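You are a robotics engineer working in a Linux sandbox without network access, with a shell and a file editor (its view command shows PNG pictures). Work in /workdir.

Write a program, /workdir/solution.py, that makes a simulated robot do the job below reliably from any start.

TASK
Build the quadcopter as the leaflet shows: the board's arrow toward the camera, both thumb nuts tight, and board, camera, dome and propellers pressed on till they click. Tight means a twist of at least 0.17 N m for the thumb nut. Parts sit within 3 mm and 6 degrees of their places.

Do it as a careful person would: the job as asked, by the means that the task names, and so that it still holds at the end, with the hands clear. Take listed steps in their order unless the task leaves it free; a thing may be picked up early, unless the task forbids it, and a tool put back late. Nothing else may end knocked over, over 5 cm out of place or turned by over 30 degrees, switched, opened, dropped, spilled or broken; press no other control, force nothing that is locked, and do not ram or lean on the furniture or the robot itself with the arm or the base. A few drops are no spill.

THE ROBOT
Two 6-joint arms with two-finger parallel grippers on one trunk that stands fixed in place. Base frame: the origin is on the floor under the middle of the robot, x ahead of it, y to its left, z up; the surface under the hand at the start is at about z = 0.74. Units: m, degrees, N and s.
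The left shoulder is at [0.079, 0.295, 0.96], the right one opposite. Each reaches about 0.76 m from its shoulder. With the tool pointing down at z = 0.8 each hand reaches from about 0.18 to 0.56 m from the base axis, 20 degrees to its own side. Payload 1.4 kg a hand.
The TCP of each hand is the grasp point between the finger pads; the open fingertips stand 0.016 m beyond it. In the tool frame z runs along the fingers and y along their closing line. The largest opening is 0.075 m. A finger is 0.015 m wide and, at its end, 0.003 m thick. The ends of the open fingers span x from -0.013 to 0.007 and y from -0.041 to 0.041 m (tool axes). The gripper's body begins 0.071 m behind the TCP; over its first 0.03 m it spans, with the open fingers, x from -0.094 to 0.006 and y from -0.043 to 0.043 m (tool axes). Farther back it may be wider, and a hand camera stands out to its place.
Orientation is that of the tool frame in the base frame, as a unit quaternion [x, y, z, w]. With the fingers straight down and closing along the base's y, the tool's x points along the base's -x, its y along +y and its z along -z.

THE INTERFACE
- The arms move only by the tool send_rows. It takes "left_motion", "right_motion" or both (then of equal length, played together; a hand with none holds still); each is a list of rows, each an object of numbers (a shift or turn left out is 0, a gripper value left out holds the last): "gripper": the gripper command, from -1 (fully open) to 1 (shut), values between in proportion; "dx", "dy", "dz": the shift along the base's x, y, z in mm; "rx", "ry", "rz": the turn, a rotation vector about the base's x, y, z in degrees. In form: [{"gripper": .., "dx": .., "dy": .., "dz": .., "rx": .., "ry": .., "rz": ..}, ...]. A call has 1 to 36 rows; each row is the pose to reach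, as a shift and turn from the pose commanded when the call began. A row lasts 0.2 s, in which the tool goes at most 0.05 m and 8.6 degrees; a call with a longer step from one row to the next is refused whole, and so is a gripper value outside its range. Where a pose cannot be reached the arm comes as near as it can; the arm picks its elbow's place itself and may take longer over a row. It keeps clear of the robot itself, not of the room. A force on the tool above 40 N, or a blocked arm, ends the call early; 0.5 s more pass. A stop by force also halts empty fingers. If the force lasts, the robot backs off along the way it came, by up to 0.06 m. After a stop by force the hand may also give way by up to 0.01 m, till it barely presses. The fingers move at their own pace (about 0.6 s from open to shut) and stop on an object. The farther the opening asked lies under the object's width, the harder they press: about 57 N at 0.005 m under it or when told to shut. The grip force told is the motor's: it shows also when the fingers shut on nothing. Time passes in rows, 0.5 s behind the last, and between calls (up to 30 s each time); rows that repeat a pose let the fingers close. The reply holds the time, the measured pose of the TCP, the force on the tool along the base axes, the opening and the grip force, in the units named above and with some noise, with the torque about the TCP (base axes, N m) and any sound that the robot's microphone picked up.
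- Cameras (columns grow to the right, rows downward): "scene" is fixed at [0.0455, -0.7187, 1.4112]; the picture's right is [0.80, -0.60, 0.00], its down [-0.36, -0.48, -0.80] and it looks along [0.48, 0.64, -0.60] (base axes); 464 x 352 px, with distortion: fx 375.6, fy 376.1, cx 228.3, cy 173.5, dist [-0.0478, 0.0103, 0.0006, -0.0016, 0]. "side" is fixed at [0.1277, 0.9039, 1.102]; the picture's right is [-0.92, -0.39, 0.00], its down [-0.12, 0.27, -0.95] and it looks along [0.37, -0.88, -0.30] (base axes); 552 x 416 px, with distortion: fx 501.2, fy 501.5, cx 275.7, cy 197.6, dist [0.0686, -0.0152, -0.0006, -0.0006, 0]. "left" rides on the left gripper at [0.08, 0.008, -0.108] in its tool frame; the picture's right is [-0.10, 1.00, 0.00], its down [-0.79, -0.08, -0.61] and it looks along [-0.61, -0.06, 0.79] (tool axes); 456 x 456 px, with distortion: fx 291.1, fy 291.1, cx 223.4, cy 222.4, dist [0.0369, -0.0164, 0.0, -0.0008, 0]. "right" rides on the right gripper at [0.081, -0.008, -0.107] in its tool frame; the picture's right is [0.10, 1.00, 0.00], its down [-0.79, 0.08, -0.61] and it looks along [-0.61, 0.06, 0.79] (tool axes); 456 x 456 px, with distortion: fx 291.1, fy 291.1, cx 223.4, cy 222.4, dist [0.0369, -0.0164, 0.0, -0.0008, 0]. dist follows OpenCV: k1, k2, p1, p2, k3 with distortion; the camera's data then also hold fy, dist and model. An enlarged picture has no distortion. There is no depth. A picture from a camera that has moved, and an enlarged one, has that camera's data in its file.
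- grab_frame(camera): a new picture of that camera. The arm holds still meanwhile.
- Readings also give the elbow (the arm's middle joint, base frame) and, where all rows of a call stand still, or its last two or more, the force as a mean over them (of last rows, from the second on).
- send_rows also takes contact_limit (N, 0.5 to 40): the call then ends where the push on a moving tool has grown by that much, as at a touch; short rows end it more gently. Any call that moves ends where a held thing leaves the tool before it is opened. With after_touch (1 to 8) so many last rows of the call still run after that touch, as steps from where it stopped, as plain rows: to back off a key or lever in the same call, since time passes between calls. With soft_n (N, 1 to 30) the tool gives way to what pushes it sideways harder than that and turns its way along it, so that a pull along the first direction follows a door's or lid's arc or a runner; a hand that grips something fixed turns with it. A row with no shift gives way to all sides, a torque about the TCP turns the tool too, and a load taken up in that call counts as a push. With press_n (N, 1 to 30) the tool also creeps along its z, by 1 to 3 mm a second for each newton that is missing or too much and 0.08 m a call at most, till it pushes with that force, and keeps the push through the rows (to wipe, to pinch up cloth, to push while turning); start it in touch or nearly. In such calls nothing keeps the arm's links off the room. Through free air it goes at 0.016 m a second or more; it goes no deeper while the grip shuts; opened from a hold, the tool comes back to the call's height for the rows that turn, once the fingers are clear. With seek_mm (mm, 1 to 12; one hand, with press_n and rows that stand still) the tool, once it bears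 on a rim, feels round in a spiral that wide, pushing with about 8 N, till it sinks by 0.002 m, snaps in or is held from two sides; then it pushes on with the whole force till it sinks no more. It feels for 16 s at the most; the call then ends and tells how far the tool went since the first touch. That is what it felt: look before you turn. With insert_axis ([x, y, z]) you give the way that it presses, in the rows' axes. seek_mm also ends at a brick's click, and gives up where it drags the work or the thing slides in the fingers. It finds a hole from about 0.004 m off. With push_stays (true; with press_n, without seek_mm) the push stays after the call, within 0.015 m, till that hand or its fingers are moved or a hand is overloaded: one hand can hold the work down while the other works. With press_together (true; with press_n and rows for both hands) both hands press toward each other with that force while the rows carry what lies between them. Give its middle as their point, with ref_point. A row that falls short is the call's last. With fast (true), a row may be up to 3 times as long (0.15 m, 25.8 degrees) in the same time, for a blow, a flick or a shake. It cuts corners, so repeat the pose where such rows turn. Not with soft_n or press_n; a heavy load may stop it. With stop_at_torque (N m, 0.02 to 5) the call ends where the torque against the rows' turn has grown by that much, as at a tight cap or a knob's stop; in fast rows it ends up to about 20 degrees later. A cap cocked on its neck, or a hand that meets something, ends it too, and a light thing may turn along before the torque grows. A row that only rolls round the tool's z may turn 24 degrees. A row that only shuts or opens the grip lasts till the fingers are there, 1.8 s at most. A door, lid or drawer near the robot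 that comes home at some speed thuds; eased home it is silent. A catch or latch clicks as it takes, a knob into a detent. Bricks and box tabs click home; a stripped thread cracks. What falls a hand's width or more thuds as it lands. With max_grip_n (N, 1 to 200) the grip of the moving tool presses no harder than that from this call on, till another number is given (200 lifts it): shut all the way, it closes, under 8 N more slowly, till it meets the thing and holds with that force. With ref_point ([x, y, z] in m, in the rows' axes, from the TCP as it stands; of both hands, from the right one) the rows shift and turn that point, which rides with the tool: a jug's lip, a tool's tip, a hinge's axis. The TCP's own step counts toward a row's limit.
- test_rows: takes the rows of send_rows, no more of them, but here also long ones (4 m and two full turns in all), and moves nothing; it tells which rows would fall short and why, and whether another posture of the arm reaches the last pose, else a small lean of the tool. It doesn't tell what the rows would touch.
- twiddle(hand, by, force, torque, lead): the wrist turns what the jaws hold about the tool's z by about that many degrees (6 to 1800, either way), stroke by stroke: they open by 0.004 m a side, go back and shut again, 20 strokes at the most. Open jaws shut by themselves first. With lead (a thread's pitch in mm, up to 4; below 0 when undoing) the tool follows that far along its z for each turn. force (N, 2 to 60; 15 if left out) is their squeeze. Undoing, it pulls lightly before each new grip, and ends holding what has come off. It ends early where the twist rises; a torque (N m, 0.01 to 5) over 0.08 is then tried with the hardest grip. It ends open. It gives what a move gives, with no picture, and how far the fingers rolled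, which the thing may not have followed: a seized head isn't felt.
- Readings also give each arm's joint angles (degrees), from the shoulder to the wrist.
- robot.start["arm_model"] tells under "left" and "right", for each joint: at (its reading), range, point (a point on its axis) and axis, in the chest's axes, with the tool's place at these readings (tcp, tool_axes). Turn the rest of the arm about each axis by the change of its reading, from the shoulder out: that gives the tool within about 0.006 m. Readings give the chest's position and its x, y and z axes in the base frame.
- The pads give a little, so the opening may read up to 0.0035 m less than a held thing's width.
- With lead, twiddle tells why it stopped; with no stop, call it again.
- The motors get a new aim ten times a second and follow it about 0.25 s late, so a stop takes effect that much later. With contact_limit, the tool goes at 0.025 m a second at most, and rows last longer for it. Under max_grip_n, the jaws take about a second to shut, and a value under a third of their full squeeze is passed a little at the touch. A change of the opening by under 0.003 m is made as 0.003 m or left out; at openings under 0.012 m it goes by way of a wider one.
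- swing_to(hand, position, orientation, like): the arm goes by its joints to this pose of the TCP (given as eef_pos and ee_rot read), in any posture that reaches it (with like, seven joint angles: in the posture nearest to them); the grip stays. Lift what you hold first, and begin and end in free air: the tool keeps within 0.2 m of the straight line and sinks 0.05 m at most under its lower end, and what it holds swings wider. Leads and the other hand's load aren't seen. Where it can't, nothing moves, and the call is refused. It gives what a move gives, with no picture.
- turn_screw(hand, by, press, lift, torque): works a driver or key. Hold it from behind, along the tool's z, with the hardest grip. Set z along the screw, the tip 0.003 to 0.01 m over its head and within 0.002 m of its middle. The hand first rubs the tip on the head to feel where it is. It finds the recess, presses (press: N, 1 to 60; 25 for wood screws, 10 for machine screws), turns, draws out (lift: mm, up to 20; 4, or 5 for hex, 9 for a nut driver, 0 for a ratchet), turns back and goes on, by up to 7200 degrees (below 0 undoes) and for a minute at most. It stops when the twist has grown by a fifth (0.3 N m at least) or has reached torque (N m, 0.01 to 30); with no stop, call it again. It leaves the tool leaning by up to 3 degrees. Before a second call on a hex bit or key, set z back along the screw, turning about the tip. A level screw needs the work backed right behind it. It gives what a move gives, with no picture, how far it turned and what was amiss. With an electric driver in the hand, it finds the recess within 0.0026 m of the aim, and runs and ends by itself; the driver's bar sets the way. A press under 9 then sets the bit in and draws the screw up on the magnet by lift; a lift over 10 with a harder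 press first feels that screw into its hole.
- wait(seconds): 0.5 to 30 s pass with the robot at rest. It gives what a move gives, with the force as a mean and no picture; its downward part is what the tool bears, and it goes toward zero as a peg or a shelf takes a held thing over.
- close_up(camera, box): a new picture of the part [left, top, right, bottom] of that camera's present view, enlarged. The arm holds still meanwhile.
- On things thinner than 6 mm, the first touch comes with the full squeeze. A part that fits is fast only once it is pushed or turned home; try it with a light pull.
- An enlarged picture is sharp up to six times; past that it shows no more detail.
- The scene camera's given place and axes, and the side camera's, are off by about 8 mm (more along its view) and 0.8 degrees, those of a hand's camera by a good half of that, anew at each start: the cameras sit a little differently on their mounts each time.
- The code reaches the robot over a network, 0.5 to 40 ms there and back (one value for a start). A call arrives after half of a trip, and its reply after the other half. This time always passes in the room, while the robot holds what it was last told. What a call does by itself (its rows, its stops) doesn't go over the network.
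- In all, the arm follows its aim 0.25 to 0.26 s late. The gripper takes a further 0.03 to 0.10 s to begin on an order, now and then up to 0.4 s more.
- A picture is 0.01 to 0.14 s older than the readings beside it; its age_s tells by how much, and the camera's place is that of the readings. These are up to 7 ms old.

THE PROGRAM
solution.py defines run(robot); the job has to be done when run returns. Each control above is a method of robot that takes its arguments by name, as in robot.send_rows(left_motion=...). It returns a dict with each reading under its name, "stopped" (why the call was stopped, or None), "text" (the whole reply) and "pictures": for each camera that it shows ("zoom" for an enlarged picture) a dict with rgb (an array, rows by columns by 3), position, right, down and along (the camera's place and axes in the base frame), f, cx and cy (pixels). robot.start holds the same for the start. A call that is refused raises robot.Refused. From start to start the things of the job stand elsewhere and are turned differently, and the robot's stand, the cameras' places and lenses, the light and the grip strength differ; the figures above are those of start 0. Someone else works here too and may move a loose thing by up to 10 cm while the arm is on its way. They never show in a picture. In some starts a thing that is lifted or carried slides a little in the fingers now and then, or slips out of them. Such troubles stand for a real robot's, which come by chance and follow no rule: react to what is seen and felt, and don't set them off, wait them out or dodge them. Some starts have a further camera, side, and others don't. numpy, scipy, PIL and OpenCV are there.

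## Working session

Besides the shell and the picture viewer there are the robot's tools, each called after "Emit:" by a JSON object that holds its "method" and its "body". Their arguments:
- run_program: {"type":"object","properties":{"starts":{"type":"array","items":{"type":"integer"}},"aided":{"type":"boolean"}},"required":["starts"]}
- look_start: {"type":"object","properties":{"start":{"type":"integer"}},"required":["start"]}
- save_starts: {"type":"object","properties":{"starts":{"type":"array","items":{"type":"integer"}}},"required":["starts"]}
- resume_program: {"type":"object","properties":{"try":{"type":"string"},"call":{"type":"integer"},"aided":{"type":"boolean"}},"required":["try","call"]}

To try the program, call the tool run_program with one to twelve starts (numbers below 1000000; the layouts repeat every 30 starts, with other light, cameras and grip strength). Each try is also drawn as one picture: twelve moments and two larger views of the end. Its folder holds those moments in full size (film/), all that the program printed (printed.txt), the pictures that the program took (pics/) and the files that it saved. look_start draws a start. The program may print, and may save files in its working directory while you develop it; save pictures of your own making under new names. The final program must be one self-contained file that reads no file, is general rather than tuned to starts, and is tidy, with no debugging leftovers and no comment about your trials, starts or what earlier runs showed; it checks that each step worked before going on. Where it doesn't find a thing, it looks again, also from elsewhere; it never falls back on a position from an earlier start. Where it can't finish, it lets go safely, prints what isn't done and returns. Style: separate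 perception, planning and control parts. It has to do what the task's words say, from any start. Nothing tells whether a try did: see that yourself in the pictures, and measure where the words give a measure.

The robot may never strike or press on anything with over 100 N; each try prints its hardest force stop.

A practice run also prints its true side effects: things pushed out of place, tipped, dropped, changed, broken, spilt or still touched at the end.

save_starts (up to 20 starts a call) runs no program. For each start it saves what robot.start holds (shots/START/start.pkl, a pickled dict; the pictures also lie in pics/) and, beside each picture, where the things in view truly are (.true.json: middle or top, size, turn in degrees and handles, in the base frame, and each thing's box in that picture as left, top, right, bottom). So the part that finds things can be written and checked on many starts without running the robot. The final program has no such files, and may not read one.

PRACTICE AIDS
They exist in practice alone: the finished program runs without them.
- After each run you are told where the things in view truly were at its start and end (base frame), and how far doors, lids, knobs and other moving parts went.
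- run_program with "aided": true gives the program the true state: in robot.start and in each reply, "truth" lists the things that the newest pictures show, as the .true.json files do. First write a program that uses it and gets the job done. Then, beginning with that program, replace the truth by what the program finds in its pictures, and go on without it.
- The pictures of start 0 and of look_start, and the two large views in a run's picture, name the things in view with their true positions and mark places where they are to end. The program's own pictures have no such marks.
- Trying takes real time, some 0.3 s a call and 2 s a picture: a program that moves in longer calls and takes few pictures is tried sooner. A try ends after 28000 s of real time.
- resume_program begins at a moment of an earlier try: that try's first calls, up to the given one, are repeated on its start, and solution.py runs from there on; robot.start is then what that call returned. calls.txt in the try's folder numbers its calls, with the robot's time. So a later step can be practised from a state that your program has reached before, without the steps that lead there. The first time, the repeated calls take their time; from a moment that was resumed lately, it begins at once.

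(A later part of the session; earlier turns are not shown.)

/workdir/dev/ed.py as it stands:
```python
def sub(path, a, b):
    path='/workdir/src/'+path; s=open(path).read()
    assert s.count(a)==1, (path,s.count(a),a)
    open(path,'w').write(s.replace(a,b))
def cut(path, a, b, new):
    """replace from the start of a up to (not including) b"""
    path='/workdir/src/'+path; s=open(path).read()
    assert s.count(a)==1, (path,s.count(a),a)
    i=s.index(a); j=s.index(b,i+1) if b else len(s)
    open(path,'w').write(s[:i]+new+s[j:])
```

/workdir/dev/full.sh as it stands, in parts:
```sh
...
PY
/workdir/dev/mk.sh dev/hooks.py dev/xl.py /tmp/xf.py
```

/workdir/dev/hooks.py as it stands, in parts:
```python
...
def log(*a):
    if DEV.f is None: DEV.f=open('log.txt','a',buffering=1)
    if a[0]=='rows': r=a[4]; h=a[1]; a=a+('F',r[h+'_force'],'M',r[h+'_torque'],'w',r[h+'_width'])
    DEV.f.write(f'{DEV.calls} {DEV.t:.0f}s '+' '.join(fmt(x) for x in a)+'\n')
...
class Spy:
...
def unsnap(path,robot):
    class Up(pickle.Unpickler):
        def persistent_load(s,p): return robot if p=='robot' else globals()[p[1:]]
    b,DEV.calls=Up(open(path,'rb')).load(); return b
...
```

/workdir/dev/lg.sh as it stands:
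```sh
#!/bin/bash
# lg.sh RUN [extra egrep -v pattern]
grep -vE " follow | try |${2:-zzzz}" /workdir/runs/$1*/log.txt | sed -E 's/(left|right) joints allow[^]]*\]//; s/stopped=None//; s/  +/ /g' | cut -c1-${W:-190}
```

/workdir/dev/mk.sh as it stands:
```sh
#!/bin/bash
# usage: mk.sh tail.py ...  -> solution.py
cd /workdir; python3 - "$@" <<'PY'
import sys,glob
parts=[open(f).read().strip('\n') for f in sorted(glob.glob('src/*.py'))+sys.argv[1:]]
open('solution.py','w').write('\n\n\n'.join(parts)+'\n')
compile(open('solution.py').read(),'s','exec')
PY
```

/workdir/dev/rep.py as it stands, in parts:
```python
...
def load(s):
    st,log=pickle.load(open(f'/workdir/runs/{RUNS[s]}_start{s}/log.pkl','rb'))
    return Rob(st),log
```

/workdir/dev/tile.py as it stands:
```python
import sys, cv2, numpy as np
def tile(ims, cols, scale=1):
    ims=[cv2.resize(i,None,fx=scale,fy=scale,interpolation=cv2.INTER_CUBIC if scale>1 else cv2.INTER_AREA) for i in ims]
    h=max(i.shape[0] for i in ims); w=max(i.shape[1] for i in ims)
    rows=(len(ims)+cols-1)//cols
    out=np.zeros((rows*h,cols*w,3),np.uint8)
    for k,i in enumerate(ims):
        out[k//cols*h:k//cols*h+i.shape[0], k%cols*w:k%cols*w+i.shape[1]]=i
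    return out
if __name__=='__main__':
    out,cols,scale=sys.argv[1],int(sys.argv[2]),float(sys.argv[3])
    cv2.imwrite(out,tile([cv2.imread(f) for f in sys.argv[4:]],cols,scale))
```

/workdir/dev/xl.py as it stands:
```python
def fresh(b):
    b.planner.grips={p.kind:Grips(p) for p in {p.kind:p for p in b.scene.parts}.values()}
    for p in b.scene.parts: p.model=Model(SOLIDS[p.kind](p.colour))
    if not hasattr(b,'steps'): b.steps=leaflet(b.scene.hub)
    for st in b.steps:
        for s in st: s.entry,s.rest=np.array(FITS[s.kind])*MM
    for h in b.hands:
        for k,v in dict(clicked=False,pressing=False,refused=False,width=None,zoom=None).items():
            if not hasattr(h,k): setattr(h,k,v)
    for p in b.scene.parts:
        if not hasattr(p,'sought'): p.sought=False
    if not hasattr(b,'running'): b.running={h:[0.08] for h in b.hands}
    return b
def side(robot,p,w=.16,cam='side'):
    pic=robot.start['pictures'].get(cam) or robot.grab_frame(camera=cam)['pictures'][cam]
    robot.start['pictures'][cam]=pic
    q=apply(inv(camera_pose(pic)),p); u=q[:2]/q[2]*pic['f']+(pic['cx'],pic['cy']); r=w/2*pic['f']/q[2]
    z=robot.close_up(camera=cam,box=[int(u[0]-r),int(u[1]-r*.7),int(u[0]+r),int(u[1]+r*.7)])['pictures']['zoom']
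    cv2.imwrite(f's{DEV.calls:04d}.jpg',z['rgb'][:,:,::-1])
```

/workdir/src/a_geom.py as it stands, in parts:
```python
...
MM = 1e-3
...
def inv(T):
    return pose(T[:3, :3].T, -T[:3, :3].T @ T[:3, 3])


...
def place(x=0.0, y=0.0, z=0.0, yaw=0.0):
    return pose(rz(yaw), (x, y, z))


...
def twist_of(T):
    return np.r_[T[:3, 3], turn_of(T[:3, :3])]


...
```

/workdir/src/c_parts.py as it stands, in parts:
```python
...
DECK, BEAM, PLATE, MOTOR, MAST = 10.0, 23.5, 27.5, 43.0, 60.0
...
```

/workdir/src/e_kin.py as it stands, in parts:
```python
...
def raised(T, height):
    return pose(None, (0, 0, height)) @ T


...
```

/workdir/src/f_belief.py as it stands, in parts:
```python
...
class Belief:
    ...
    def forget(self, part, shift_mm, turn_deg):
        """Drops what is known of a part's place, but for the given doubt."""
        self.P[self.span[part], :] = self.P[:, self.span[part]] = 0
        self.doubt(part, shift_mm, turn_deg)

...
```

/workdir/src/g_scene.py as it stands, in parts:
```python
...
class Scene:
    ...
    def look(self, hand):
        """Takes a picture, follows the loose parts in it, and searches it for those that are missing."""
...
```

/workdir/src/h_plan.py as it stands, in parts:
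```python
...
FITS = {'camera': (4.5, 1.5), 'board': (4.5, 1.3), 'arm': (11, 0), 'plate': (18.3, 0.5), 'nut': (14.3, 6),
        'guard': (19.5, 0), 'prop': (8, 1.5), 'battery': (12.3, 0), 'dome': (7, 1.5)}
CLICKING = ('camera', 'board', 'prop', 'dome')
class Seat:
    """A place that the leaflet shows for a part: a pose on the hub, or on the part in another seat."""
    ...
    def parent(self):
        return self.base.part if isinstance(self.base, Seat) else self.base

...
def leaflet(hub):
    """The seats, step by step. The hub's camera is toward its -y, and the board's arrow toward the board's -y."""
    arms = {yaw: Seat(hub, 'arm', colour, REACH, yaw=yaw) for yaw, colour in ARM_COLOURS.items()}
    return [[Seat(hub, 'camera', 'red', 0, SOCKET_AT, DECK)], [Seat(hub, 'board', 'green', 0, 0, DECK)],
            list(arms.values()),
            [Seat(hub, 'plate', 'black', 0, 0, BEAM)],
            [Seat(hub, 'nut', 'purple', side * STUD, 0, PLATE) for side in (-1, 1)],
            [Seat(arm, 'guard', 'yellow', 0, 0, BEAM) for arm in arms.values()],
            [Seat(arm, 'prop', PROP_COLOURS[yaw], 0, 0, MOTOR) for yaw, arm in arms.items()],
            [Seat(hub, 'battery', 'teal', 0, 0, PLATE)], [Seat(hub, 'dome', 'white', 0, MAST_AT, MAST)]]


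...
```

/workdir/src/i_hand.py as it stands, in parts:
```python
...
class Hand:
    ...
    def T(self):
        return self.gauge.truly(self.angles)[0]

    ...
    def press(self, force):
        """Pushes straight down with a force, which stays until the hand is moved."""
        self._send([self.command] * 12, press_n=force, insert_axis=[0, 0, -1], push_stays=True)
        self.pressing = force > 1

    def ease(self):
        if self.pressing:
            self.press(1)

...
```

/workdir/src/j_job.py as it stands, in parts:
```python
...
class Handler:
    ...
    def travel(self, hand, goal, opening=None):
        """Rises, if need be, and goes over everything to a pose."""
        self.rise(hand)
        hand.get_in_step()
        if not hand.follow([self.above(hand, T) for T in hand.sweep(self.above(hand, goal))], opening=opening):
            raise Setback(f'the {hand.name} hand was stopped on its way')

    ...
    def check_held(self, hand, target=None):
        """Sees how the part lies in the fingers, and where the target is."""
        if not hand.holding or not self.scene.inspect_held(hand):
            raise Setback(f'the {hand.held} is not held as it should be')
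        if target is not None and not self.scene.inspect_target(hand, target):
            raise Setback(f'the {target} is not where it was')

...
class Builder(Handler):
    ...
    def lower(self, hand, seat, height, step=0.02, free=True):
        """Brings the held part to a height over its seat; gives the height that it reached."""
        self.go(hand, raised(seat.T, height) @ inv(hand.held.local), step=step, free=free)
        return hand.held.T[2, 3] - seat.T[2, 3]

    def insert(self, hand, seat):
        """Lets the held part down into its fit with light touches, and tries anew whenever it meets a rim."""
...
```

```bash
cd /workdir && W=150 dev/lg.sh 028 " rows | held |TURN|moved|SNAP|take error|gripped" | cut -c1-150 | head -75; ls runs/028_start0/*.jpg | awk -F/ '{print $3}' | sed -n '60,110p' | tr '\n' ' '
```

```text
815 0s MOVE yellow guard right 3.10 tilt 2.60 [27.4 8.94] [27.44 8.99] 133.18 seat
824 1036s HOVER yellow guard [-1.79 -0.67 23.47 -0.24 0.02 -0.13]
825 1038s TAP 13.54 [ 0.45 -0.49 15.44 -0.19 -0.04 -0.04]
826 1039s TAP 5.44 [-0.34 -0.39 5.96 -0.19 -0.04 -0.04]
827 1040s TAP -2.50 [ 0.33 -0.35 0.35 -0.09 0.01 -0.04]
828 1040s SEEN yellow guard [-0.56 -0.27 0.31 -0.01 -0.11 -0.05]
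832 1043s misfit yellow guard 0.82 649.00 [-0.32 -0.22 0.42 0.1 0.25 -0.04]
832 1043s MOVE orange prop left 1.40 tilt 0.00 [43.06 42.58] [44.17 8.4 ] 44.40 seat
852 1064s HOVER orange prop [ 0.33 0.1 11.4 0.15 0.14 -0.12]
853 1065s TAP 0.78 [-0.88 -0.64 0.87 0.13 0.05 -0.1 ]
854 1065s SEEN orange prop [ 0.38 0.07 1.11 0.13 0.04 -0.04]
855 1069s PRESS 15 False [1.17, -0.09, 11.79] [-1. -1.76 -2.21 -0.36 0.37 -0.37]
856 1072s PRESS 23 True [-1.67, 2.23, 20.39] [-1.77 -1.97 -5.2 -0.81 1.41 -0.46]
861 1077s misfit orange prop 0.76 202.20 [-0.22 -0.21 -0.29 -0.52 -0.31 0.15]
861 1077s MOVE blue prop right 1.52 tilt 0.00 [ 36.95 -24.03] [43.54 -8.28] -46.56 seat
882 1098s HOVER blue prop [ 0.14 -0.15 12.53 -0.07 -0.37 -0.14]
883 1099s TAP 2.53 [ 0.64 0.58 3.1 0.24 -0.07 0.01]
884 1099s SEEN blue prop [ 0.37 0.72 3.07 0.2 -0.46 -0.04]
885 1103s PRESS 15 False [0.7, -0.16, 11.09] [-0.94 1.2 -2.19 0.55 -0.18 0.17]
886 1106s PRESS 23 True [-2.88, -3.02, 20.5] [-1.76 1.39 -4.25 1.13 1.24 0.54]
891 1111s misfit blue prop 0.75 203.60 [-0.04 0.57 -0.45 -0.09 -0.01 0.11]
891 1111s MOVE blue prop left 2.03 tilt 0.00 [35.35 38.06] [27.16 8.81] 133.18 seat
912 1133s HOVER blue prop [-0.8 0.97 12.91 0.09 -0.06 -0.04]
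913 1135s TAP 2.44 [ 0.19 -0.88 2.58 -0.03 -0.12 -0.05]
914 1135s SEEN blue prop [ 0.09 0.26 2.73 0.15 -0.17 -0.02]
915 1139s PRESS 15 True [-1.03, 0.27, 13.07] [ 0.42 -0.37 -2.62 0.16 -0.25 -0.04]
920 1144s misfit blue prop 0.80 210.40 [ 0.37 0.18 -0.11 -0.29 -0.09 -0.2 ]
920 1144s MOVE orange prop right 4.25 tilt 0.00 [ 29.81 -30.67] [26.91 -7.8 ] 44.76 seat
941 1166s HOVER orange prop [-0.56 -0.07 11.68 -0.3 0.51 0.06]
942 1168s TAP 1.83 [-0.01 0.09 1.81 0.11 0.05 -0.11]
943 1168s SEEN orange prop [ 0.18 -0.26 1.45 -0.06 -0.11 0.12]
944 1171s PRESS 15 False [-0.71, -1.14, 12.85] [ 0.21 0.71 -1.59 0.49 -0.18 0.33]
945 1174s PRESS 23 True [-1.01, -2.59, 22.31] [ 0.06 1.42 -2.98 1.05 -0.07 0.33]
950 1179s misfit orange prop 0.68 196.20 [-0.13 -0.01 0.11 -0.21 -0.41 0.23]
950 1179s MOVE teal battery left 1.55 tilt 0.00 [28.57 30.16] [35.44 0.38] 87.92 seat
970 1203s HOVER teal battery [ 0.47 0.76 13.76 0.13 -0.23 0.05]
971 1207s TAP 3.79 [ 0.44 0.6 12.25 -0.04 -0.13 0.16]
972 1207s SEEN teal battery [ 0.45 0.52 12.67 0.06 -0.21 0.1 ]
975 1211s HOVER teal battery [-0.74 -0.21 15.4 0.03 -0.21 -0.05]
976 1214s TAP 5.42 [-0.77 -1.31 12.73 -0.11 -0.03 0.12]
977 1214s SEEN teal battery [-0.4 -1.08 13.24 -0.05 -0.06 0.48]
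980 1219s HOVER teal battery [-0.11 -0.87 15.83 0.07 -0.15 0.17]
981 1222s TAP 5.96 [ 0.54 -1.1 12.36 -0.07 -0. 0.17]
982 1222s SEEN teal battery [ 0.07 -1.08 13.09 -0.03 -0.09 0.23]
985 1226s HOVER teal battery [ 0.23 -0.65 15.08 -0.04 -0.15 0.19]
986 1231s TAP 5.51 [ 1.14 -0.68 12.86 -0.06 -0.11 0.3 ]
987 1231s SEEN teal battery [ 1. -0.05 13.13 -0.08 -0.12 0.25]
990 1235s HOVER teal battery [ 0.39 -0.57 16.15 0.09 0. 0.03]
991 1240s TAP 5.99 [ 0.51 0.11 12.68 -0.02 -0.2 0.01]
992 1240s SEEN teal battery [ 1.07 0.17 13.1 -0.02 -0.17 -0.01]
995 1244s HOVER teal battery [ 0.74 -0.35 14.76 0.26 -0.34 0.12]
996 1248s TAP 4.77 [-0.38 -0.66 13.13 -0.06 -0.07 -0.1 ]
997 1248s SEEN teal battery [ 0.32 -0.81 13.34 -0.05 -0.16 0.11]
1000 1252s HOVER teal battery [ 0.58 -0.74 15.68 -0.22 -0.06 0.07]
1001 1256s TAP 6.06 [ 0.43 -0.76 12.3 -0.18 -0.1 0.08]
1002 1256s SEEN teal battery [ 0.56 -1.18 13.1 -0.19 -0.13 0.08]
1005 1260s HOVER teal battery [ 0.47 -1.1 15.71 -0.06 -0.2 0.17]
1006 1264s TAP 5.57 [ 0.62 -0.49 12.61 0.04 -0.17 0.09]
1007 1264s SEEN teal battery [ 0.68 -0.74 13.31 -0.01 -0.25 0.17]
1008 1266s SETBACK the teal battery does not go in
1009 1267s MOVE teal battery left 0.42 tilt 0.45 [35.12 0.68] [35. 20.] 60.00 aside
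1018 1276s MOVE teal battery left 0.14 tilt 0.00 [34.99 19.91] [35.46 0.32] 88.03 seat
1036 1293s HOVER teal battery [ 0.04 -0.21 16.19 0.16 -0.24 0.25]
1037 1296s TAP 6.09 [-0.24 -0.87 12.8 -0.16 0.05 -0.29]
1038 1296s SEEN teal battery [-0.33 -0.93 13.11 -0.03 -0.02 0.09]
1041 1299s HOVER teal battery [-0.39 -0.75 16.71 -0.18 0.06 0.01]
1042 1302s TAP 6.54 [-0.63 -0.83 12.46 -0.28 0.18 -0.1 ]
1043 1302s SEEN teal battery [-0.61 -1.48 12.96 -0.22 0.11 0.12]
1046 1305s HOVER teal battery [-0.06 -0.88 16.07 -0.03 -0. 0.17]
1047 1308s TAP 5.90 [-0.9 -0.3 12.34 -0.11 0.16 0.09]
1048 1308s SEEN teal battery [-0.11 -0.54 12.95 -0.11 0.01 0.15]
1051 1311s HOVER teal battery [-0.48 -1.53 16.57 -0.06 0.18 0.04]
1052 1315s TAP 6.57 [-0.32 -0.52 12.37 -0.05 0.16 -0.11]
1053 1315s SEEN teal battery [-0.29 -0.73 12.98 -0.1 0.12 -0.03]
1056 1319s HOVER teal battery [-0.02 -0.06 14.64 0.06 -0.07 -0.06]
o0949_look.jpg o0950_seat.jpg o0954_look.jpg o0955_inspect.jpg o0957_inspect.jpg o0961_held.jpg o0963_look.jpg o0964_held.jpg o0965_held.jpg o0967_look.jpg o0968_held.jpg o0970_held.jpg o0972_held.jpg o0975_held.jpg o0977_held.jpg o0980_held.jpg o0982_held.jpg o0985_held.jpg o0987_held.jpg o0990_held.jpg o0992_held.jpg o0995_held.jpg o0997_held.jpg o1000_held.jpg o1002_held.jpg o1005_held.jpg o1007_held.jpg o1011_look.jpg o1012_held.jpg o1014_held.jpg o1018_look.jpg o1020_look.jpg o1021_inspect.jpg o1023_inspect.jpg o1027_held.jpg o1029_look.jpg o1030_held.jpg o1031_held.jpg o1033_look.jpg o1034_held.jpg o1036_held.jpg o1038_held.jpg o1041_held.jpg o1043_held.jpg o1046_held.jpg o1048_held.jpg o1051_held.jpg o1053_held.jpg o1056_held.jpg o1058_held.jpg o1061_held.jpg 
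```

```bash
cd /workdir && python3 dev/tile.py v/a.png 3 1 runs/028_start0/o0963_look.jpg runs/028_start0/o0964_held.jpg runs/028_start0/o0968_held.jpg runs/028_start0/o0972_held.jpg runs/028_start0/o0957_inspect.jpg runs/028_start0/o0950_seat.jpg
```

```text
(no output)
```

View /workdir/v/a.png

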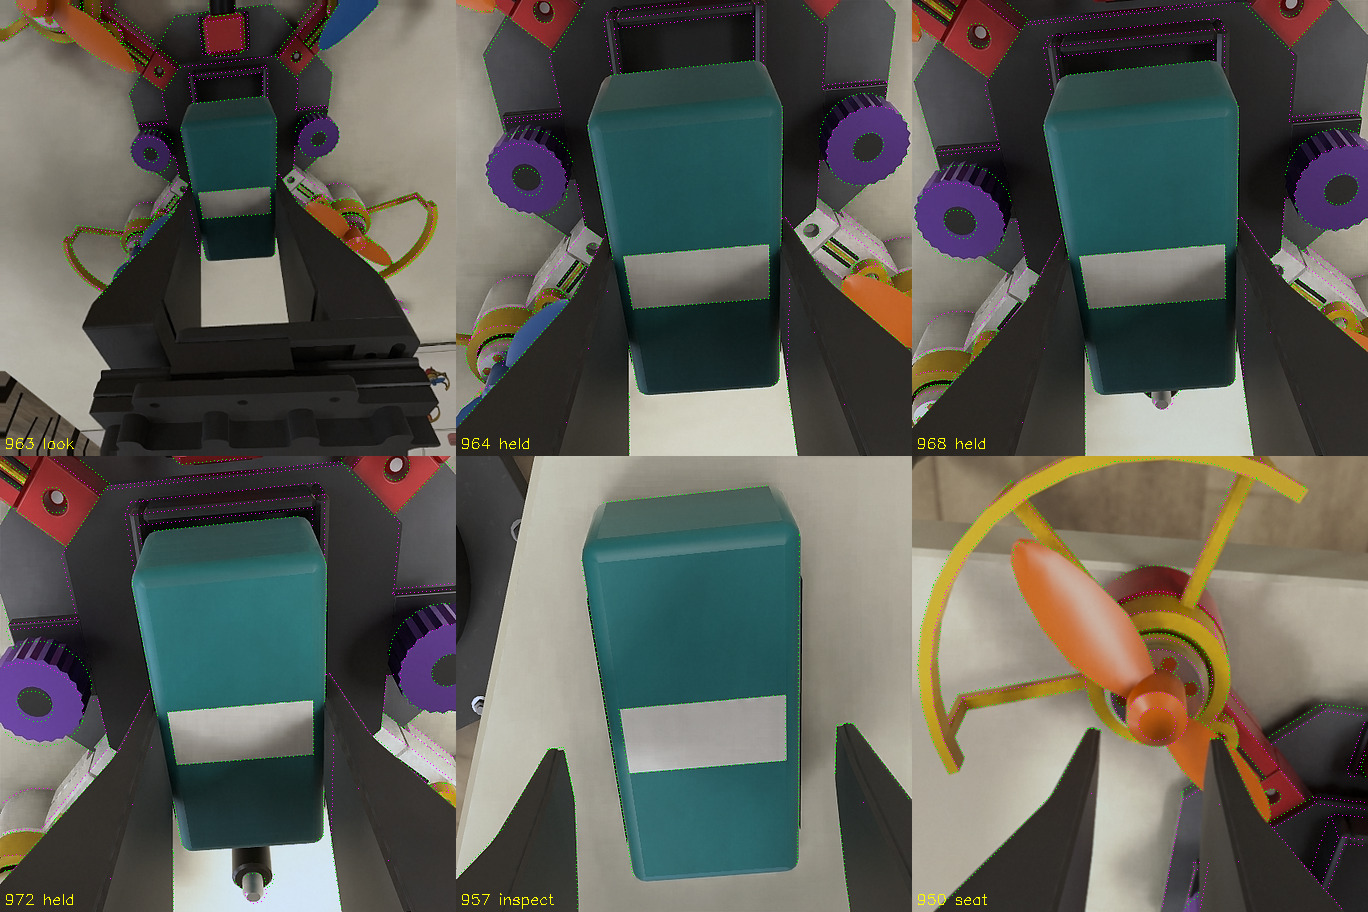

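```bash
cd /workdir && grep -E "gripped teal|held teal" runs/028_start0/log.txt | head -8 | cut -c1-170; python3 - <<'EOF'
import json,glob
seen=set()
for f in glob.glob('shots/0/**/*.true.json',recursive=True):
    d=json.load(open(f)); L=d if isinstance(d,list) else d.get('things',d)
    for t in L:
        n=t.get('name') or t.get('what')
        if n not in seen and any(k in n for k in('batt','plate')): seen.add(n); print(t)
EOF
ls runs/028_start0/pics | head -3; ls runs/028_start0/pics | wc -l; ls runs/025_start0/*.jpg | grep -E "inspect|seat" | sed -n '20,32p' | tr '\n' ' '; grep -E "MOVE black" runs/025_start0/log.txt
```

```text
959 1192s gripped teal battery 36.50 36.70
961 1193s held teal battery 0.86 234.00 [-0.17  1.22 -0.13 -0.27  0.1   0.23] free 0.86 [-0.16  1.23 -0.14 -0.27  0.07  0.22]
964 1196s held teal battery 0.92 230.00 [-0.13  1.29 -0.08 -0.22  0.16  0.1 ] free 0.92 [-0.15  1.29 -0.09 -0.21  0.2   0.1 ]
965 1196s held teal battery 0.92 231.00 [-0.13  1.29 -0.07 -0.23  0.16  0.1 ] free 0.92 [-0.14  1.29 -0.08 -0.22  0.18  0.1 ]
968 1199s held teal battery 0.92 231.00 [-0.12  1.29 -0.09 -0.2   0.14  0.11] free 0.92 [-0.14  1.3  -0.11 -0.18  0.17  0.11]
970 1203s held teal battery 0.92 231.00 [-0.12  1.3  -0.12 -0.16  0.13  0.12] free 0.92 [-0.13  1.3  -0.14 -0.13  0.16  0.12]
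972 1207s held teal battery 0.92 231.00 [-0.12  1.3  -0.12 -0.16  0.13  0.12] free 0.92 [-0.14  1.3  -0.14 -0.13  0.16  0.11]
975 1211s held teal battery 0.92 231.00 [-0.12  1.29 -0.12 -0.18  0.12  0.13] free 0.92 [-0.13  1.29 -0.16 -0.14  0.14  0.13]
{'name': 'top plate', 'centre': [0.49, -0.1, 0.748], 'size': [0.124, 0.088, 0.017], 'yaw': 0.0, 'tilt': 0, 'foot_top_z': [0.74, 0.757], 'box': [277, 201, 333, 221]}
{'name': 'flight battery', 'centre': [0.295, 0.305, 0.755], 'size': [0.037, 0.074, 0.03], 'yaw': 24.0, 'tilt': 0, 'foot_top_z': [0.74, 0.77], 'box': [323, 286, 357, 333]}
1000_zoom.json
1000_zoom.png
1002_right.json
290
runs/025_start0/o0268_inspect.jpg runs/025_start0/o0270_inspect.jpg runs/025_start0/o0285_inspect.jpg runs/025_start0/o0287_inspect.jpg runs/025_start0/o0306_seat.jpg runs/025_start0/o0310_inspect.jpg runs/025_start0/o0312_inspect.jpg runs/025_start0/o0331_seat.jpg runs/025_start0/o0336_inspect.jpg runs/025_start0/o0338_inspect.jpg runs/025_start0/o0357_seat.jpg runs/025_start0/o0368_seat.jpg runs/025_start0/o0378_seat.jpg 220 231s MOVE black plate right 2.49 tilt 16.00 [51.19 -4.79] [ 51. -22.] -120.00 aside
306 322s MOVE black plate right 0.25 tilt 0.00 [ 51.03 -22.12] [35.45 -0.09] -89.57 seat
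```

```bash
cd /workdir && python3 - <<'EOF'
import cv2,numpy as np,sys,glob
sys.path.insert(0,'dev')
from tile import tile
def boost(f,g=.5):
    im=cv2.imread(f).astype(np.float32)/255
    return (np.clip(im*2.2,0,1)**.8*255).astype(np.uint8)
fs=['runs/025_start0/o0312_inspect.jpg',glob.glob('runs/025_start0/pics/*312_zoom.png')[0] if glob.glob('runs/025_start0/pics/*312_zoom.png') else 'runs/025_start0/o0310_inspect.jpg','runs/028_start0/o0972_held.jpg','runs/028_start0/pics/972_zoom.png']
print(fs)
cv2.imwrite('v/a.png',tile([boost(f) for f in fs],2,1.5))
EOF
```

```text
['runs/025_start0/o0312_inspect.jpg', 'runs/025_start0/pics/312_zoom.png', 'runs/028_start0/o0972_held.jpg', 'runs/028_start0/pics/972_zoom.png'][ WARN:0@0.093] global loadsave.cpp:275 findDecoder imread_('runs/028_start0/pics/972_zoom.png'): can't open/read file: check file path/integrity
Traceback (most recent call last):
  File "<stdin>", line 9, in <module>
  File "<stdin>", line 5, in boost
AttributeError: 'NoneType' object has no attribute 'astype'
```

View /workdir/v/a.png

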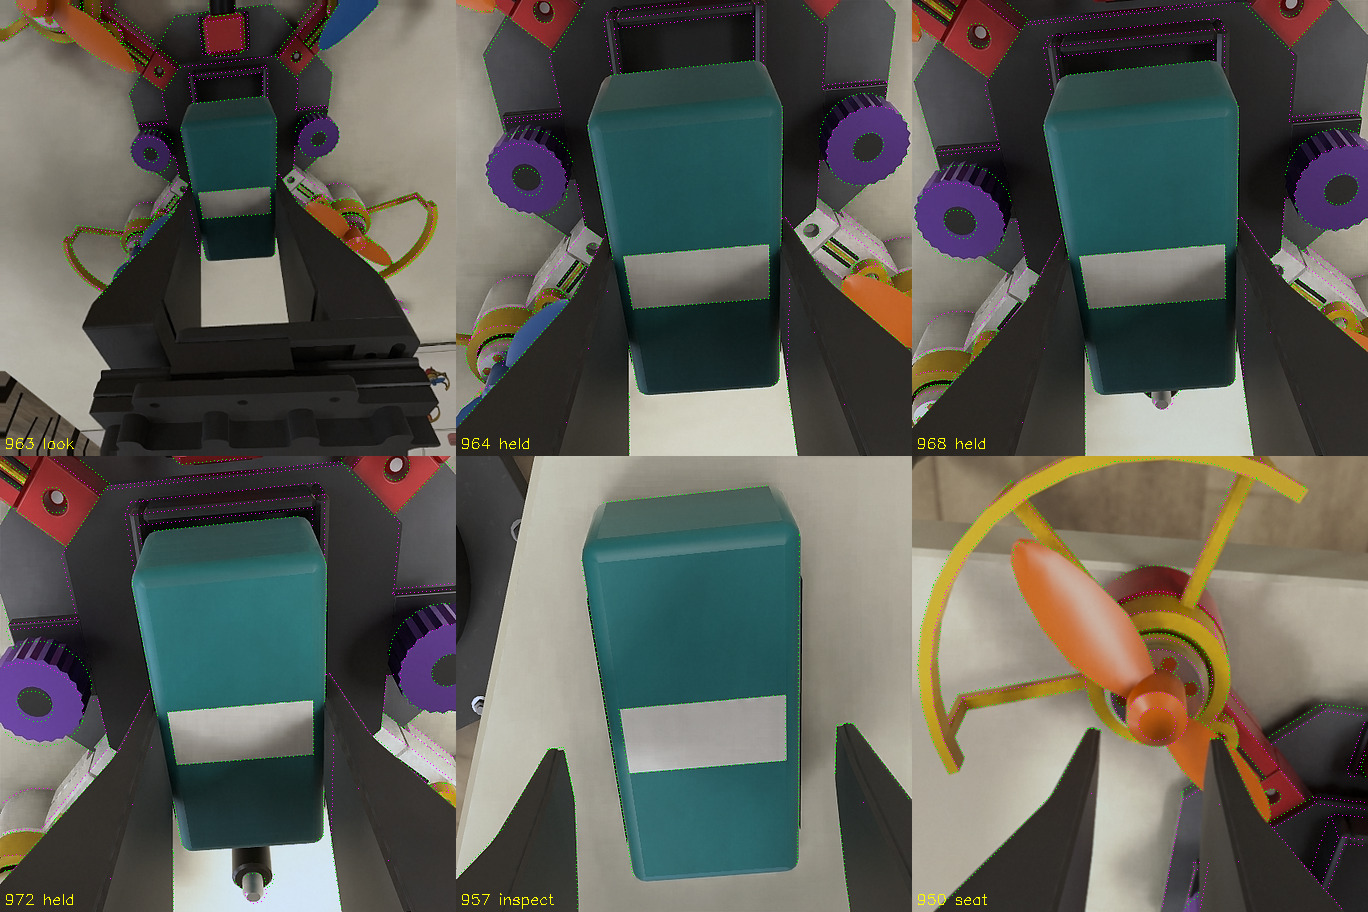

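```bash
cd /workdir && ls runs/028_start0/pics | grep png | tr '\n' ' ' | cut -c1-400; echo; python3 - <<'EOF'
import cv2,numpy as np,sys,glob
sys.path.insert(0,'dev')
from tile import tile
def boost(f,g=.5):
    im=cv2.imread(f).astype(np.float32)/255
    return (np.clip(im*2.2,0,1)**.8*255).astype(np.uint8)
fs=['runs/025_start0/o0312_inspect.jpg','runs/025_start0/pics/312_zoom.png','runs/028_start0/o0972_held.jpg','runs/028_start0/o0965_held.jpg']
cv2.imwrite('v/a.png',tile([boost(f) for f in fs],2,1.4))
EOF
```

```text
1000_zoom.png 1002_right.png 1003_zoom.png 1004_zoom.png 1006_right.png 1007_zoom.png 1009_zoom.png 1011_zoom.png 1017_right.png 1018_zoom.png 1022_left.png 1023_zoom.png 1025_zoom.png 1029_zoom.png 1031_left.png 1032_zoom.png 1033_zoom.png 1035_left.png 1036_zoom.png 1038_zoom.png 1040_zoom.png 1043_zoom.png 1045_zoom.png 1048_zoom.png 1051_zoom.png 1054_zoom.png 1056_zoom.png 1059_zoom.png 1061_
```

View /workdir/v/a.png

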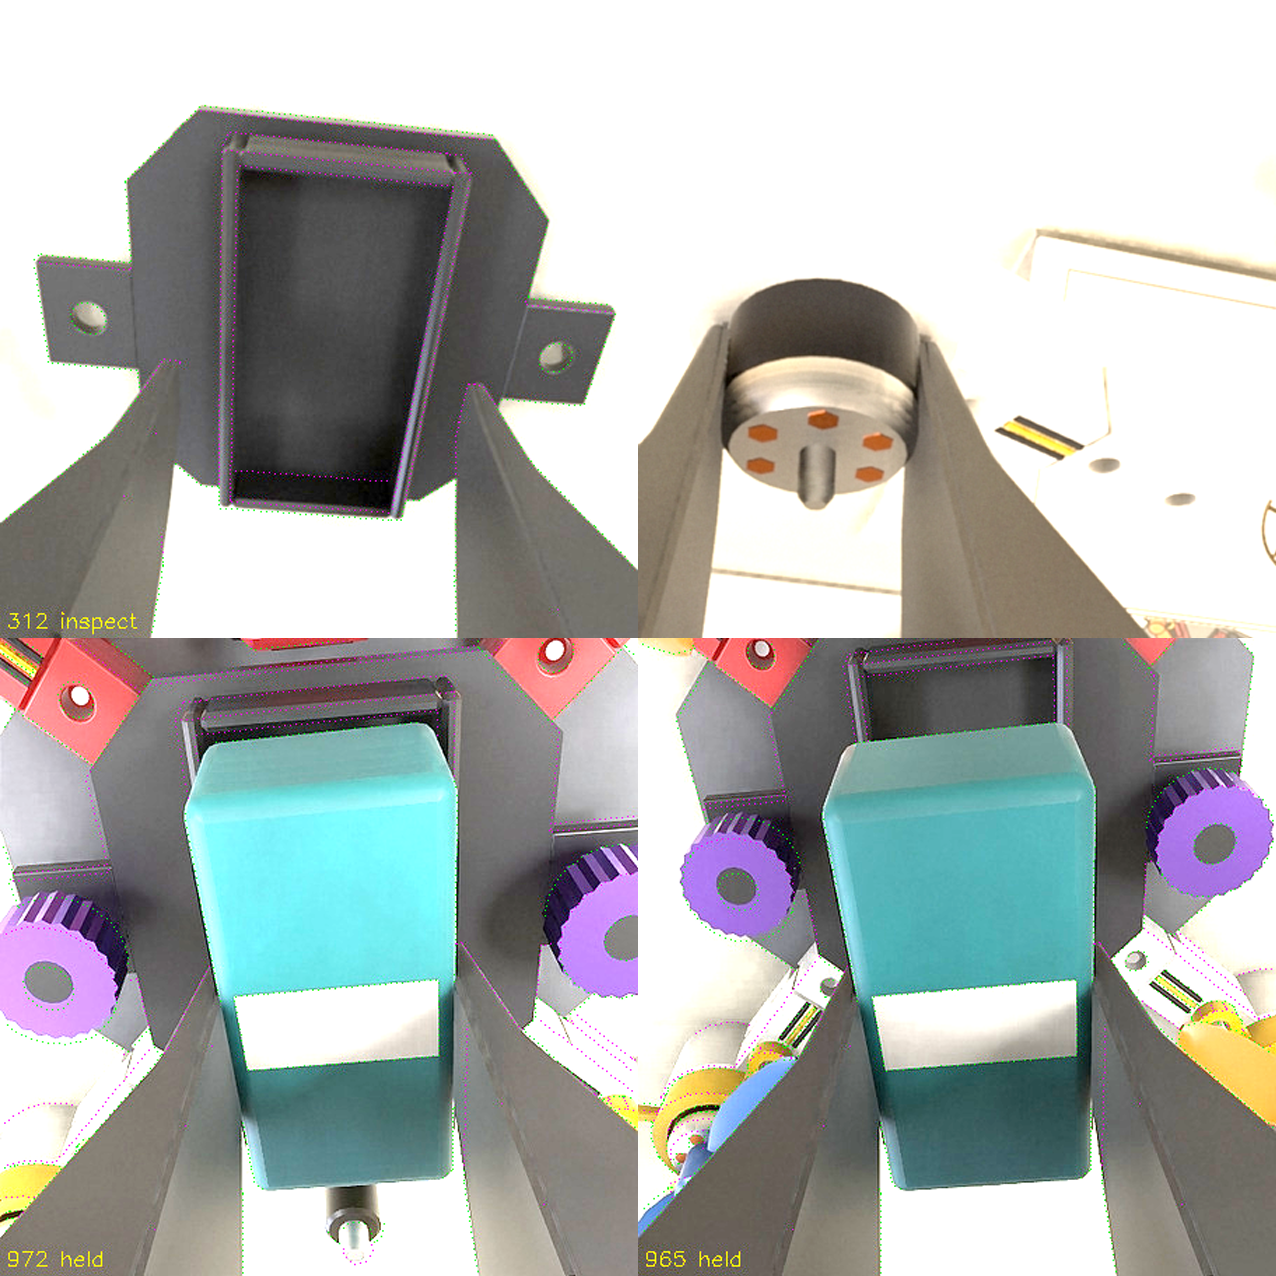

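```bash
cd /workdir && cat > /tmp/xr.py <<'EOF'
def run(robot):
    b=fresh(unsnap('/workdir/runs/028_start0/snap_1009.pkl',Spy(robot)))
    hand=b.hands[0]; seat=b.steps[7][0]; part=hand.held
    b.travel(hand,seat.T@inv(part.local)); b.scene.look(hand); b.check_held(hand,seat.parent)
    b.lower(hand,seat,.03); b.scene.look(hand); b.check_held(hand,seat.parent)
    for dx,dy in [(0,1.2),(0,1.2),(0,2.2),(0,2.2),(0,-2),(0,-3),(1.7,.5),(-1.7,.5),(0,.5),(0,.5)]:
        go=lambda h,**k: b.go(hand,raised(seat.T@place(dx*MM,dy*MM),h)@inv(part.local),free=False,**k)
        go(.026); go(.017,step=.005); b.check_held(hand,seat.parent)
        go(.004,step=.003); F=hand.reply['left_force']; b.check_held(hand,seat.parent)
        log('PROBE',dx,dy,twist_of(inv(seat.T) @ part.T) / U,F)
        if (dx,dy)==(0,.5):
            hand.press(8); b.check_held(hand,seat.parent); log('PRESSED',twist_of(inv(seat.T) @ part.T) / U); hand.ease()
            side(b.hands[0].robot,seat.T[:3,3]+(0,0,.015),.14)
EOF
ls runs/028_start0/snap_10*; dev/mk.sh dev/hooks.py dev/xl.py /tmp/xr.py
```

```text
runs/028_start0/snap_1009.pkl
runs/028_start0/snap_1018.pkl
runs/028_start0/snap_1075.pkl
runs/028_start0/snap_1084.pkl
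```

Emit:
{"method": "resume_program", "body": {"try": "028_start0", "call": 1009}}

```text
start 0: the program ran to its end; ended at 1375 s after 65 calls; force stops 0; side effects: qd pack is still touched; picture: runs/029_start0/film.png
truly, at the start (base frame, m): quadcopter hub middle [0.515, 0.034, 0.773], turned 179.0 degrees; motor arm middle [0.477, -0.193, 0.765], turned -165.0 degrees; rotor guard middle [0.454, -0.354, 0.754], turned 132.0 degrees; motor arm middle [0.459, 0.146, 0.765], turned -178.0 degrees; rotor guard middle [0.621, 0.267, 0.754], turned 89.0 degrees; motor arm middle [0.481, 0.264, 0.765], turned 92.0 degrees; rotor guard middle [0.596, 0.393, 0.754], turned -78.0 degrees; motor arm middle [0.634, -0.167, 0.765], turned -113.0 degrees; rotor guard middle [0.678, -0.345, 0.754], turned -71.0 degrees; top plate middle [0.49, -0.1, 0.748], turned 0.0 degrees; flight battery middle [0.295, 0.305, 0.755], turned 24.0 degrees; kit propeller middle [0.295, -0.302, 0.748], turned -96.0 degrees; kit propeller middle [0.364, 0.382, 0.748], turned 175.0 degrees; kit propeller middle [0.442, 0.426, 0.748], turned 1.0 degrees; kit propeller middle [0.374, 0.022, 0.748], turned 3.0 degrees; control board middle [0.372, 0.31, 0.745], turned 150.0 degrees
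truly, at the end (base frame, m): quadcopter hub middle [0.356, 0.005, 0.773], turned -94.0 degrees; motor arm middle [0.293, -0.051, 0.766], turned -137.0 degrees; rotor guard middle [0.444, -0.09, 0.778], turned -46.0 degrees; motor arm middle [0.301, 0.069, 0.766], turned 131.0 degrees; rotor guard middle [0.261, -0.081, 0.778], turned -138.0 degrees; motor arm middle [0.419, 0.062, 0.766], turned 43.0 degrees; rotor guard middle [0.452, 0.093, 0.778], turned 43.0 degrees; motor arm middle [0.413, -0.058, 0.766], turned -47.0 degrees; rotor guard middle [0.271, 0.103, 0.778], turned 131.0 degrees; top plate middle [0.356, 0.006, 0.772], turned -95.0 degrees; flight battery middle [0.358, 0.006, 0.796], turned 86.0 degrees; kit propeller middle [0.27, -0.074, 0.791], turned -138.0 degrees; kit propeller middle [0.279, 0.094, 0.791], turned 132.0 degrees; kit propeller middle [0.443, 0.085, 0.791], turned 42.0 degrees; kit propeller middle [0.436, -0.081, 0.791], turned -45.0 degrees; control board middle [0.356, 0.005, 0.756], turned -94.0 degrees
```

```bash
cd /workdir && grep -E "PROBE|PRESSED" runs/029_start0/log.txt | cut -c1-150; python3 dev/tile.py v/a.png 2 1 runs/029_start0/s*.jpg
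```

```text
1020 1283s PROBE 0 1.20 [ 1.06  1.79 12.72  0.12 -0.24  0.01] [1.3, 0.0, 3.8]
1025 1294s PROBE 0 1.20 [ 1.07  1.07 12.73  0.07 -0.38  0.14] [3.9, -4.0, 5.5]
1030 1303s PROBE 0 2.20 [ 1.27  2.13 12.58 -0.04 -0.38  0.13] [1.7, -1.1, 4.3]
1035 1313s PROBE 0 2.20 [ 1.32  2.27 12.8  -0.03 -0.31  0.29] [2.0, -1.8, 4.6]
1040 1321s PROBE 0 -2 [ 0.53 -1.71 13.21  0.18 -0.25  0.13] [1.7, -1.9, 4.5]
1045 1327s PROBE 0 -3 [ 0.73 -3.26 13.17  0.05  0.01  0.23] [4.2, -4.4, 4.0]
1050 1334s PROBE 1.70 0.50 [ 3.12  0.32 13.07  0.32 -0.41  0.08] [2.5, -1.9, 4.9]
1055 1342s PROBE -1.70 0.50 [-1.85 -0.46 13.24  0.02 -0.15  0.12] [3.1, -2.0, 6.1]
1060 1350s PROBE 0 0.50 [ 0.07  1.3  12.96  0.02  0.04 -0.03] [6.4, -3.5, 2.7]
1062 1356s PRESSED [ 0.3   1.18 12.13  0.24  0.21  0.06]
1070 1366s PROBE 0 0.50 [ 0.02 -1.2  12.46 -0.2   0.05  0.06] [0.3, 1.0, 10.1]
1072 1370s PRESSED [ 0.06 -1.61 12.73 -0.23  0.1   0.07]
```

View /workdir/v/a.png

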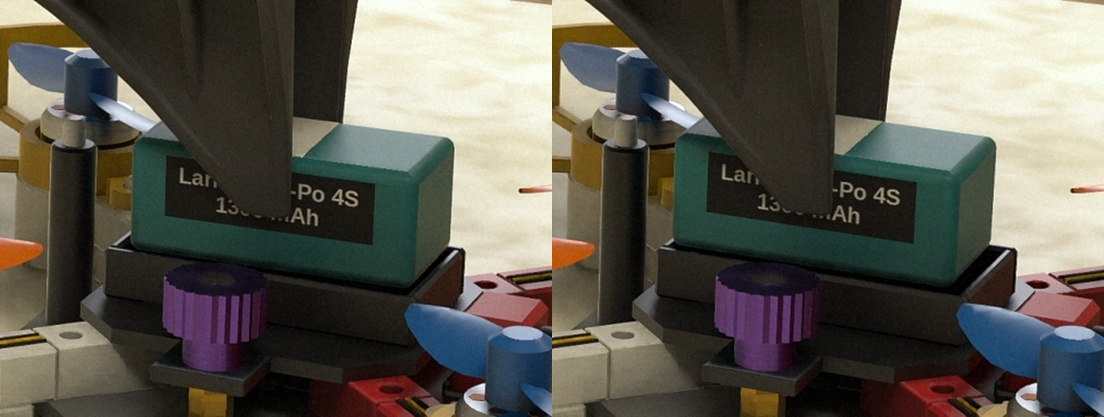

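```bash
cd /workdir && python3 - <<'EOF'
import sys; sys.path.insert(0,'/workdir/dev')
from ed import *
sub('h_plan.py',"[Seat(hub, 'plate', 'black', 0, 0, BEAM)],","[plate],")
sub('h_plan.py',"    return [[Seat(hub, 'camera'","    plate = Seat(hub, 'plate', 'black', 0, 0, BEAM)\n    return [[Seat(hub, 'camera'")
sub('h_plan.py',"[Seat(hub, 'battery', 'teal', 0, 0, PLATE)]","[Seat(plate, 'battery', 'teal', 0, 0, PLATE - BEAM)]")
sub('h_plan.py',"'battery': (12.3, 0)","'battery': (13, 0)")
EOF
cat > /tmp/xr.py <<'EOF'
def run(robot):
    b=fresh(unsnap('/workdir/runs/028_start0/snap_1009.pkl',Spy(robot)))
    hand=b.hands[0]; seat=b.steps[7][0]; part=hand.held
    seat.base=b.steps[3][0]; seat.local=inv(seat.base.local)@seat.local
    b.scene.belief.forget(seat.parent,1,1.5)
    b.travel(hand,seat.T@inv(part.local)); b.scene.look(hand); b.check_held(hand,seat.parent)
    b.lower(hand,seat,.03); b.scene.look(hand); b.check_held(hand,seat.parent)
    for dx,dy in [(0,0)]*4+[(0,.7),(0,-.7),(.7,0),(-.7,0)]:
        go=lambda h,**k: b.go(hand,raised(seat.T@place(dx*MM,dy*MM),h)@inv(part.local),free=False,**k)
        go(.026); go(.017,step=.005); b.check_held(hand,seat.parent)
        go(.004,step=.003); F=hand.reply['left_force']; b.check_held(hand,seat.parent)
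        log('PROBE',dx,dy,twist_of(inv(seat.T) @ part.T) / U,F,'plate',twist_of(inv(seat.base.local)@seat.parent.local)/U)
        hand.press(14); b.check_held(hand,seat.parent); log('PRESSED',twist_of(inv(seat.T) @ part.T) / U); hand.ease()
    side(b.hands[0].robot,seat.T[:3,3]+(0,0,.015),.14)
EOF
dev/mk.sh dev/hooks.py dev/xl.py /tmp/xr.py
```

```text
(no output)
```

Emit:
{"method": "resume_program", "body": {"try": "028_start0", "call": 1009}}

```text
start 0: the program ran to its end; ended at 1363 s after 72 calls; force stops 0; side effects: qd pack is still touched; picture: runs/030_start0/film.png
truly, at the start (base frame, m): quadcopter hub middle [0.515, 0.034, 0.773], turned 179.0 degrees; motor arm middle [0.477, -0.193, 0.765], turned -165.0 degrees; rotor guard middle [0.454, -0.354, 0.754], turned 132.0 degrees; motor arm middle [0.459, 0.146, 0.765], turned -178.0 degrees; rotor guard middle [0.621, 0.267, 0.754], turned 89.0 degrees; motor arm middle [0.481, 0.264, 0.765], turned 92.0 degrees; rotor guard middle [0.596, 0.393, 0.754], turned -78.0 degrees; motor arm middle [0.634, -0.167, 0.765], turned -113.0 degrees; rotor guard middle [0.678, -0.345, 0.754], turned -71.0 degrees; top plate middle [0.49, -0.1, 0.748], turned 0.0 degrees; flight battery middle [0.295, 0.305, 0.755], turned 24.0 degrees; kit propeller middle [0.295, -0.302, 0.748], turned -96.0 degrees; kit propeller middle [0.364, 0.382, 0.748], turned 175.0 degrees; kit propeller middle [0.442, 0.426, 0.748], turned 1.0 degrees; kit propeller middle [0.374, 0.022, 0.748], turned 3.0 degrees; control board middle [0.372, 0.31, 0.745], turned 150.0 degrees
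truly, at the end (base frame, m): quadcopter hub middle [0.357, 0.005, 0.773], turned -94.0 degrees; motor arm middle [0.294, -0.051, 0.766], turned -137.0 degrees; rotor guard middle [0.444, -0.09, 0.778], turned -46.0 degrees; motor arm middle [0.301, 0.069, 0.766], turned 131.0 degrees; rotor guard middle [0.261, -0.081, 0.778], turned -138.0 degrees; motor arm middle [0.42, 0.062, 0.766], turned 43.0 degrees; rotor guard middle [0.453, 0.093, 0.778], turned 43.0 degrees; motor arm middle [0.413, -0.058, 0.766], turned -47.0 degrees; rotor guard middle [0.272, 0.103, 0.778], turned 131.0 degrees; top plate middle [0.357, 0.006, 0.772], turned -95.0 degrees; flight battery middle [0.357, 0.006, 0.783], turned 85.0 degrees; kit propeller middle [0.27, -0.074, 0.791], turned -138.0 degrees; kit propeller middle [0.279, 0.094, 0.791], turned 132.0 degrees; kit propeller middle [0.444, 0.085, 0.791], turned 42.0 degrees; kit propeller middle [0.436, -0.081, 0.791], turned -45.0 degrees; control board middle [0.357, 0.005, 0.756], turned -94.0 degrees
```

```bash
cd /workdir && grep -E "PROBE|PRESSED" runs/030_start0/log.txt | cut -c1-170; grep "follow left black plate" runs/030_start0/log.txt | head -8 | cut -c1-150
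```

```text
1020 1279s PROBE 0 0 [ 0.31 -0.06  3.41  0.5  -0.41  0.18] [0.0, 0.4, -0.3] plate [-0.24 -0.77  0.    0.    0.   -1.28]
1022 1282s PRESSED [ 0.22 -0.4  -0.8   0.2  -0.2   0.02]
1028 1290s PROBE 0 0 [-0.47 -0.44 -0.12  0.04  0.01  0.3 ] [-0.3, 0.2, 1.5] plate [-0.22 -0.73  0.    0.    0.   -1.3 ]
1030 1293s PRESSED [-0.55 -0.53 -1.04  0.06  0.06  0.29]
1036 1300s PROBE 0 0 [-0.35 -0.84 -0.21 -0.16 -0.09  0.1 ] [-2.3, 2.0, 4.6] plate [-0.22 -0.73  0.    0.    0.   -1.29]
1038 1304s PRESSED [-0.62 -1.   -1.08 -0.18 -0.04  0.06]
1044 1312s PROBE 0 0 [ 0.17 -1.07  0.2   0.18 -0.27  0.17] [-3.9, 1.7, 4.1] plate [-0.25 -0.7   0.    0.    0.   -1.28]
1046 1315s PRESSED [-0.7  -0.82 -0.49  0.08 -0.11  0.07]
1052 1322s PROBE 0 0.70 [-0.47 -0.51 -0.08  0.21 -0.08 -0.1 ] [-1.4, 2.0, 4.0] plate [-0.2  -0.71  0.    0.    0.   -1.29]
1054 1326s PRESSED [-0.31 -0.76 -0.78  0.13  0.13  0.01]
1060 1334s PROBE 0 -0.70 [-0.02 -0.97  0.04 -0.05 -0.12  0.35] [-1.8, 1.6, 1.8] plate [-0.22 -0.7   0.    0.    0.   -1.29]
1062 1337s PRESSED [-0.36 -0.81 -0.93  0.25 -0.03  0.25]
1068 1345s PROBE 0.70 0 [ 0.1  -0.32  0.09  0.03 -0.07  0.16] [2.1, -2.6, 2.7] plate [-0.23 -0.68  0.    0.    0.   -1.28]
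1070 1348s PRESSED [-0.17 -0.12 -0.71  0.01  0.3   0.12]
1076 1356s PROBE -0.70 0 [ 0.5  -0.51  0.2   0.39 -0.4   0.08] [-4.5, 4.9, 2.3] plate [-0.22 -0.69  0.    0.    0.   -1.28]
1078 1359s PRESSED [ 0.27 -0.79 -0.72  0.35 -0.33 -0.03]
1012 1269s follow left black plate 0.42 10.05 0.89 153.80 2.98 [-0.24 -1.02  0.6   0.31 -0.05 -1.31]
1015 1273s follow left black plate 0.44 5.78 0.87 208.00 0.97 [ 0.09 -0.32  0.3   0.21 -0.01 -0.18]
1018 1276s follow left black plate 0.44 5.43 0.87 223.60 1.81 [ 0.34 -0.49 -0.06  0.22  0.07 -0.09]
1020 1279s follow left black plate 0.42 5.72 0.73 262.00 0.26 [ 0.04 -0.18  0.07  0.09 -0.08 -0.08]
1022 1282s follow left black plate 0.43 5.63 0.73 272.80 11.30 [ 0.47  0.64 -1.59  0.12 -0.09 -0.05]
1026 1288s follow left black plate 0.42 5.36 0.73 264.40 10.05 [-0.24  0.28  1.59  0.1  -0.11 -0.05]
1028 1290s follow left black plate 0.43 5.52 0.73 264.80 0.43 [ 0.17  0.01 -0.17  0.15 -0.13 -0.04]
1030 1293s follow left black plate 0.43 5.42 0.72 265.40 11.24 [ 0.36  0.08 -1.68  0.13 -0.1  -0.01]
```

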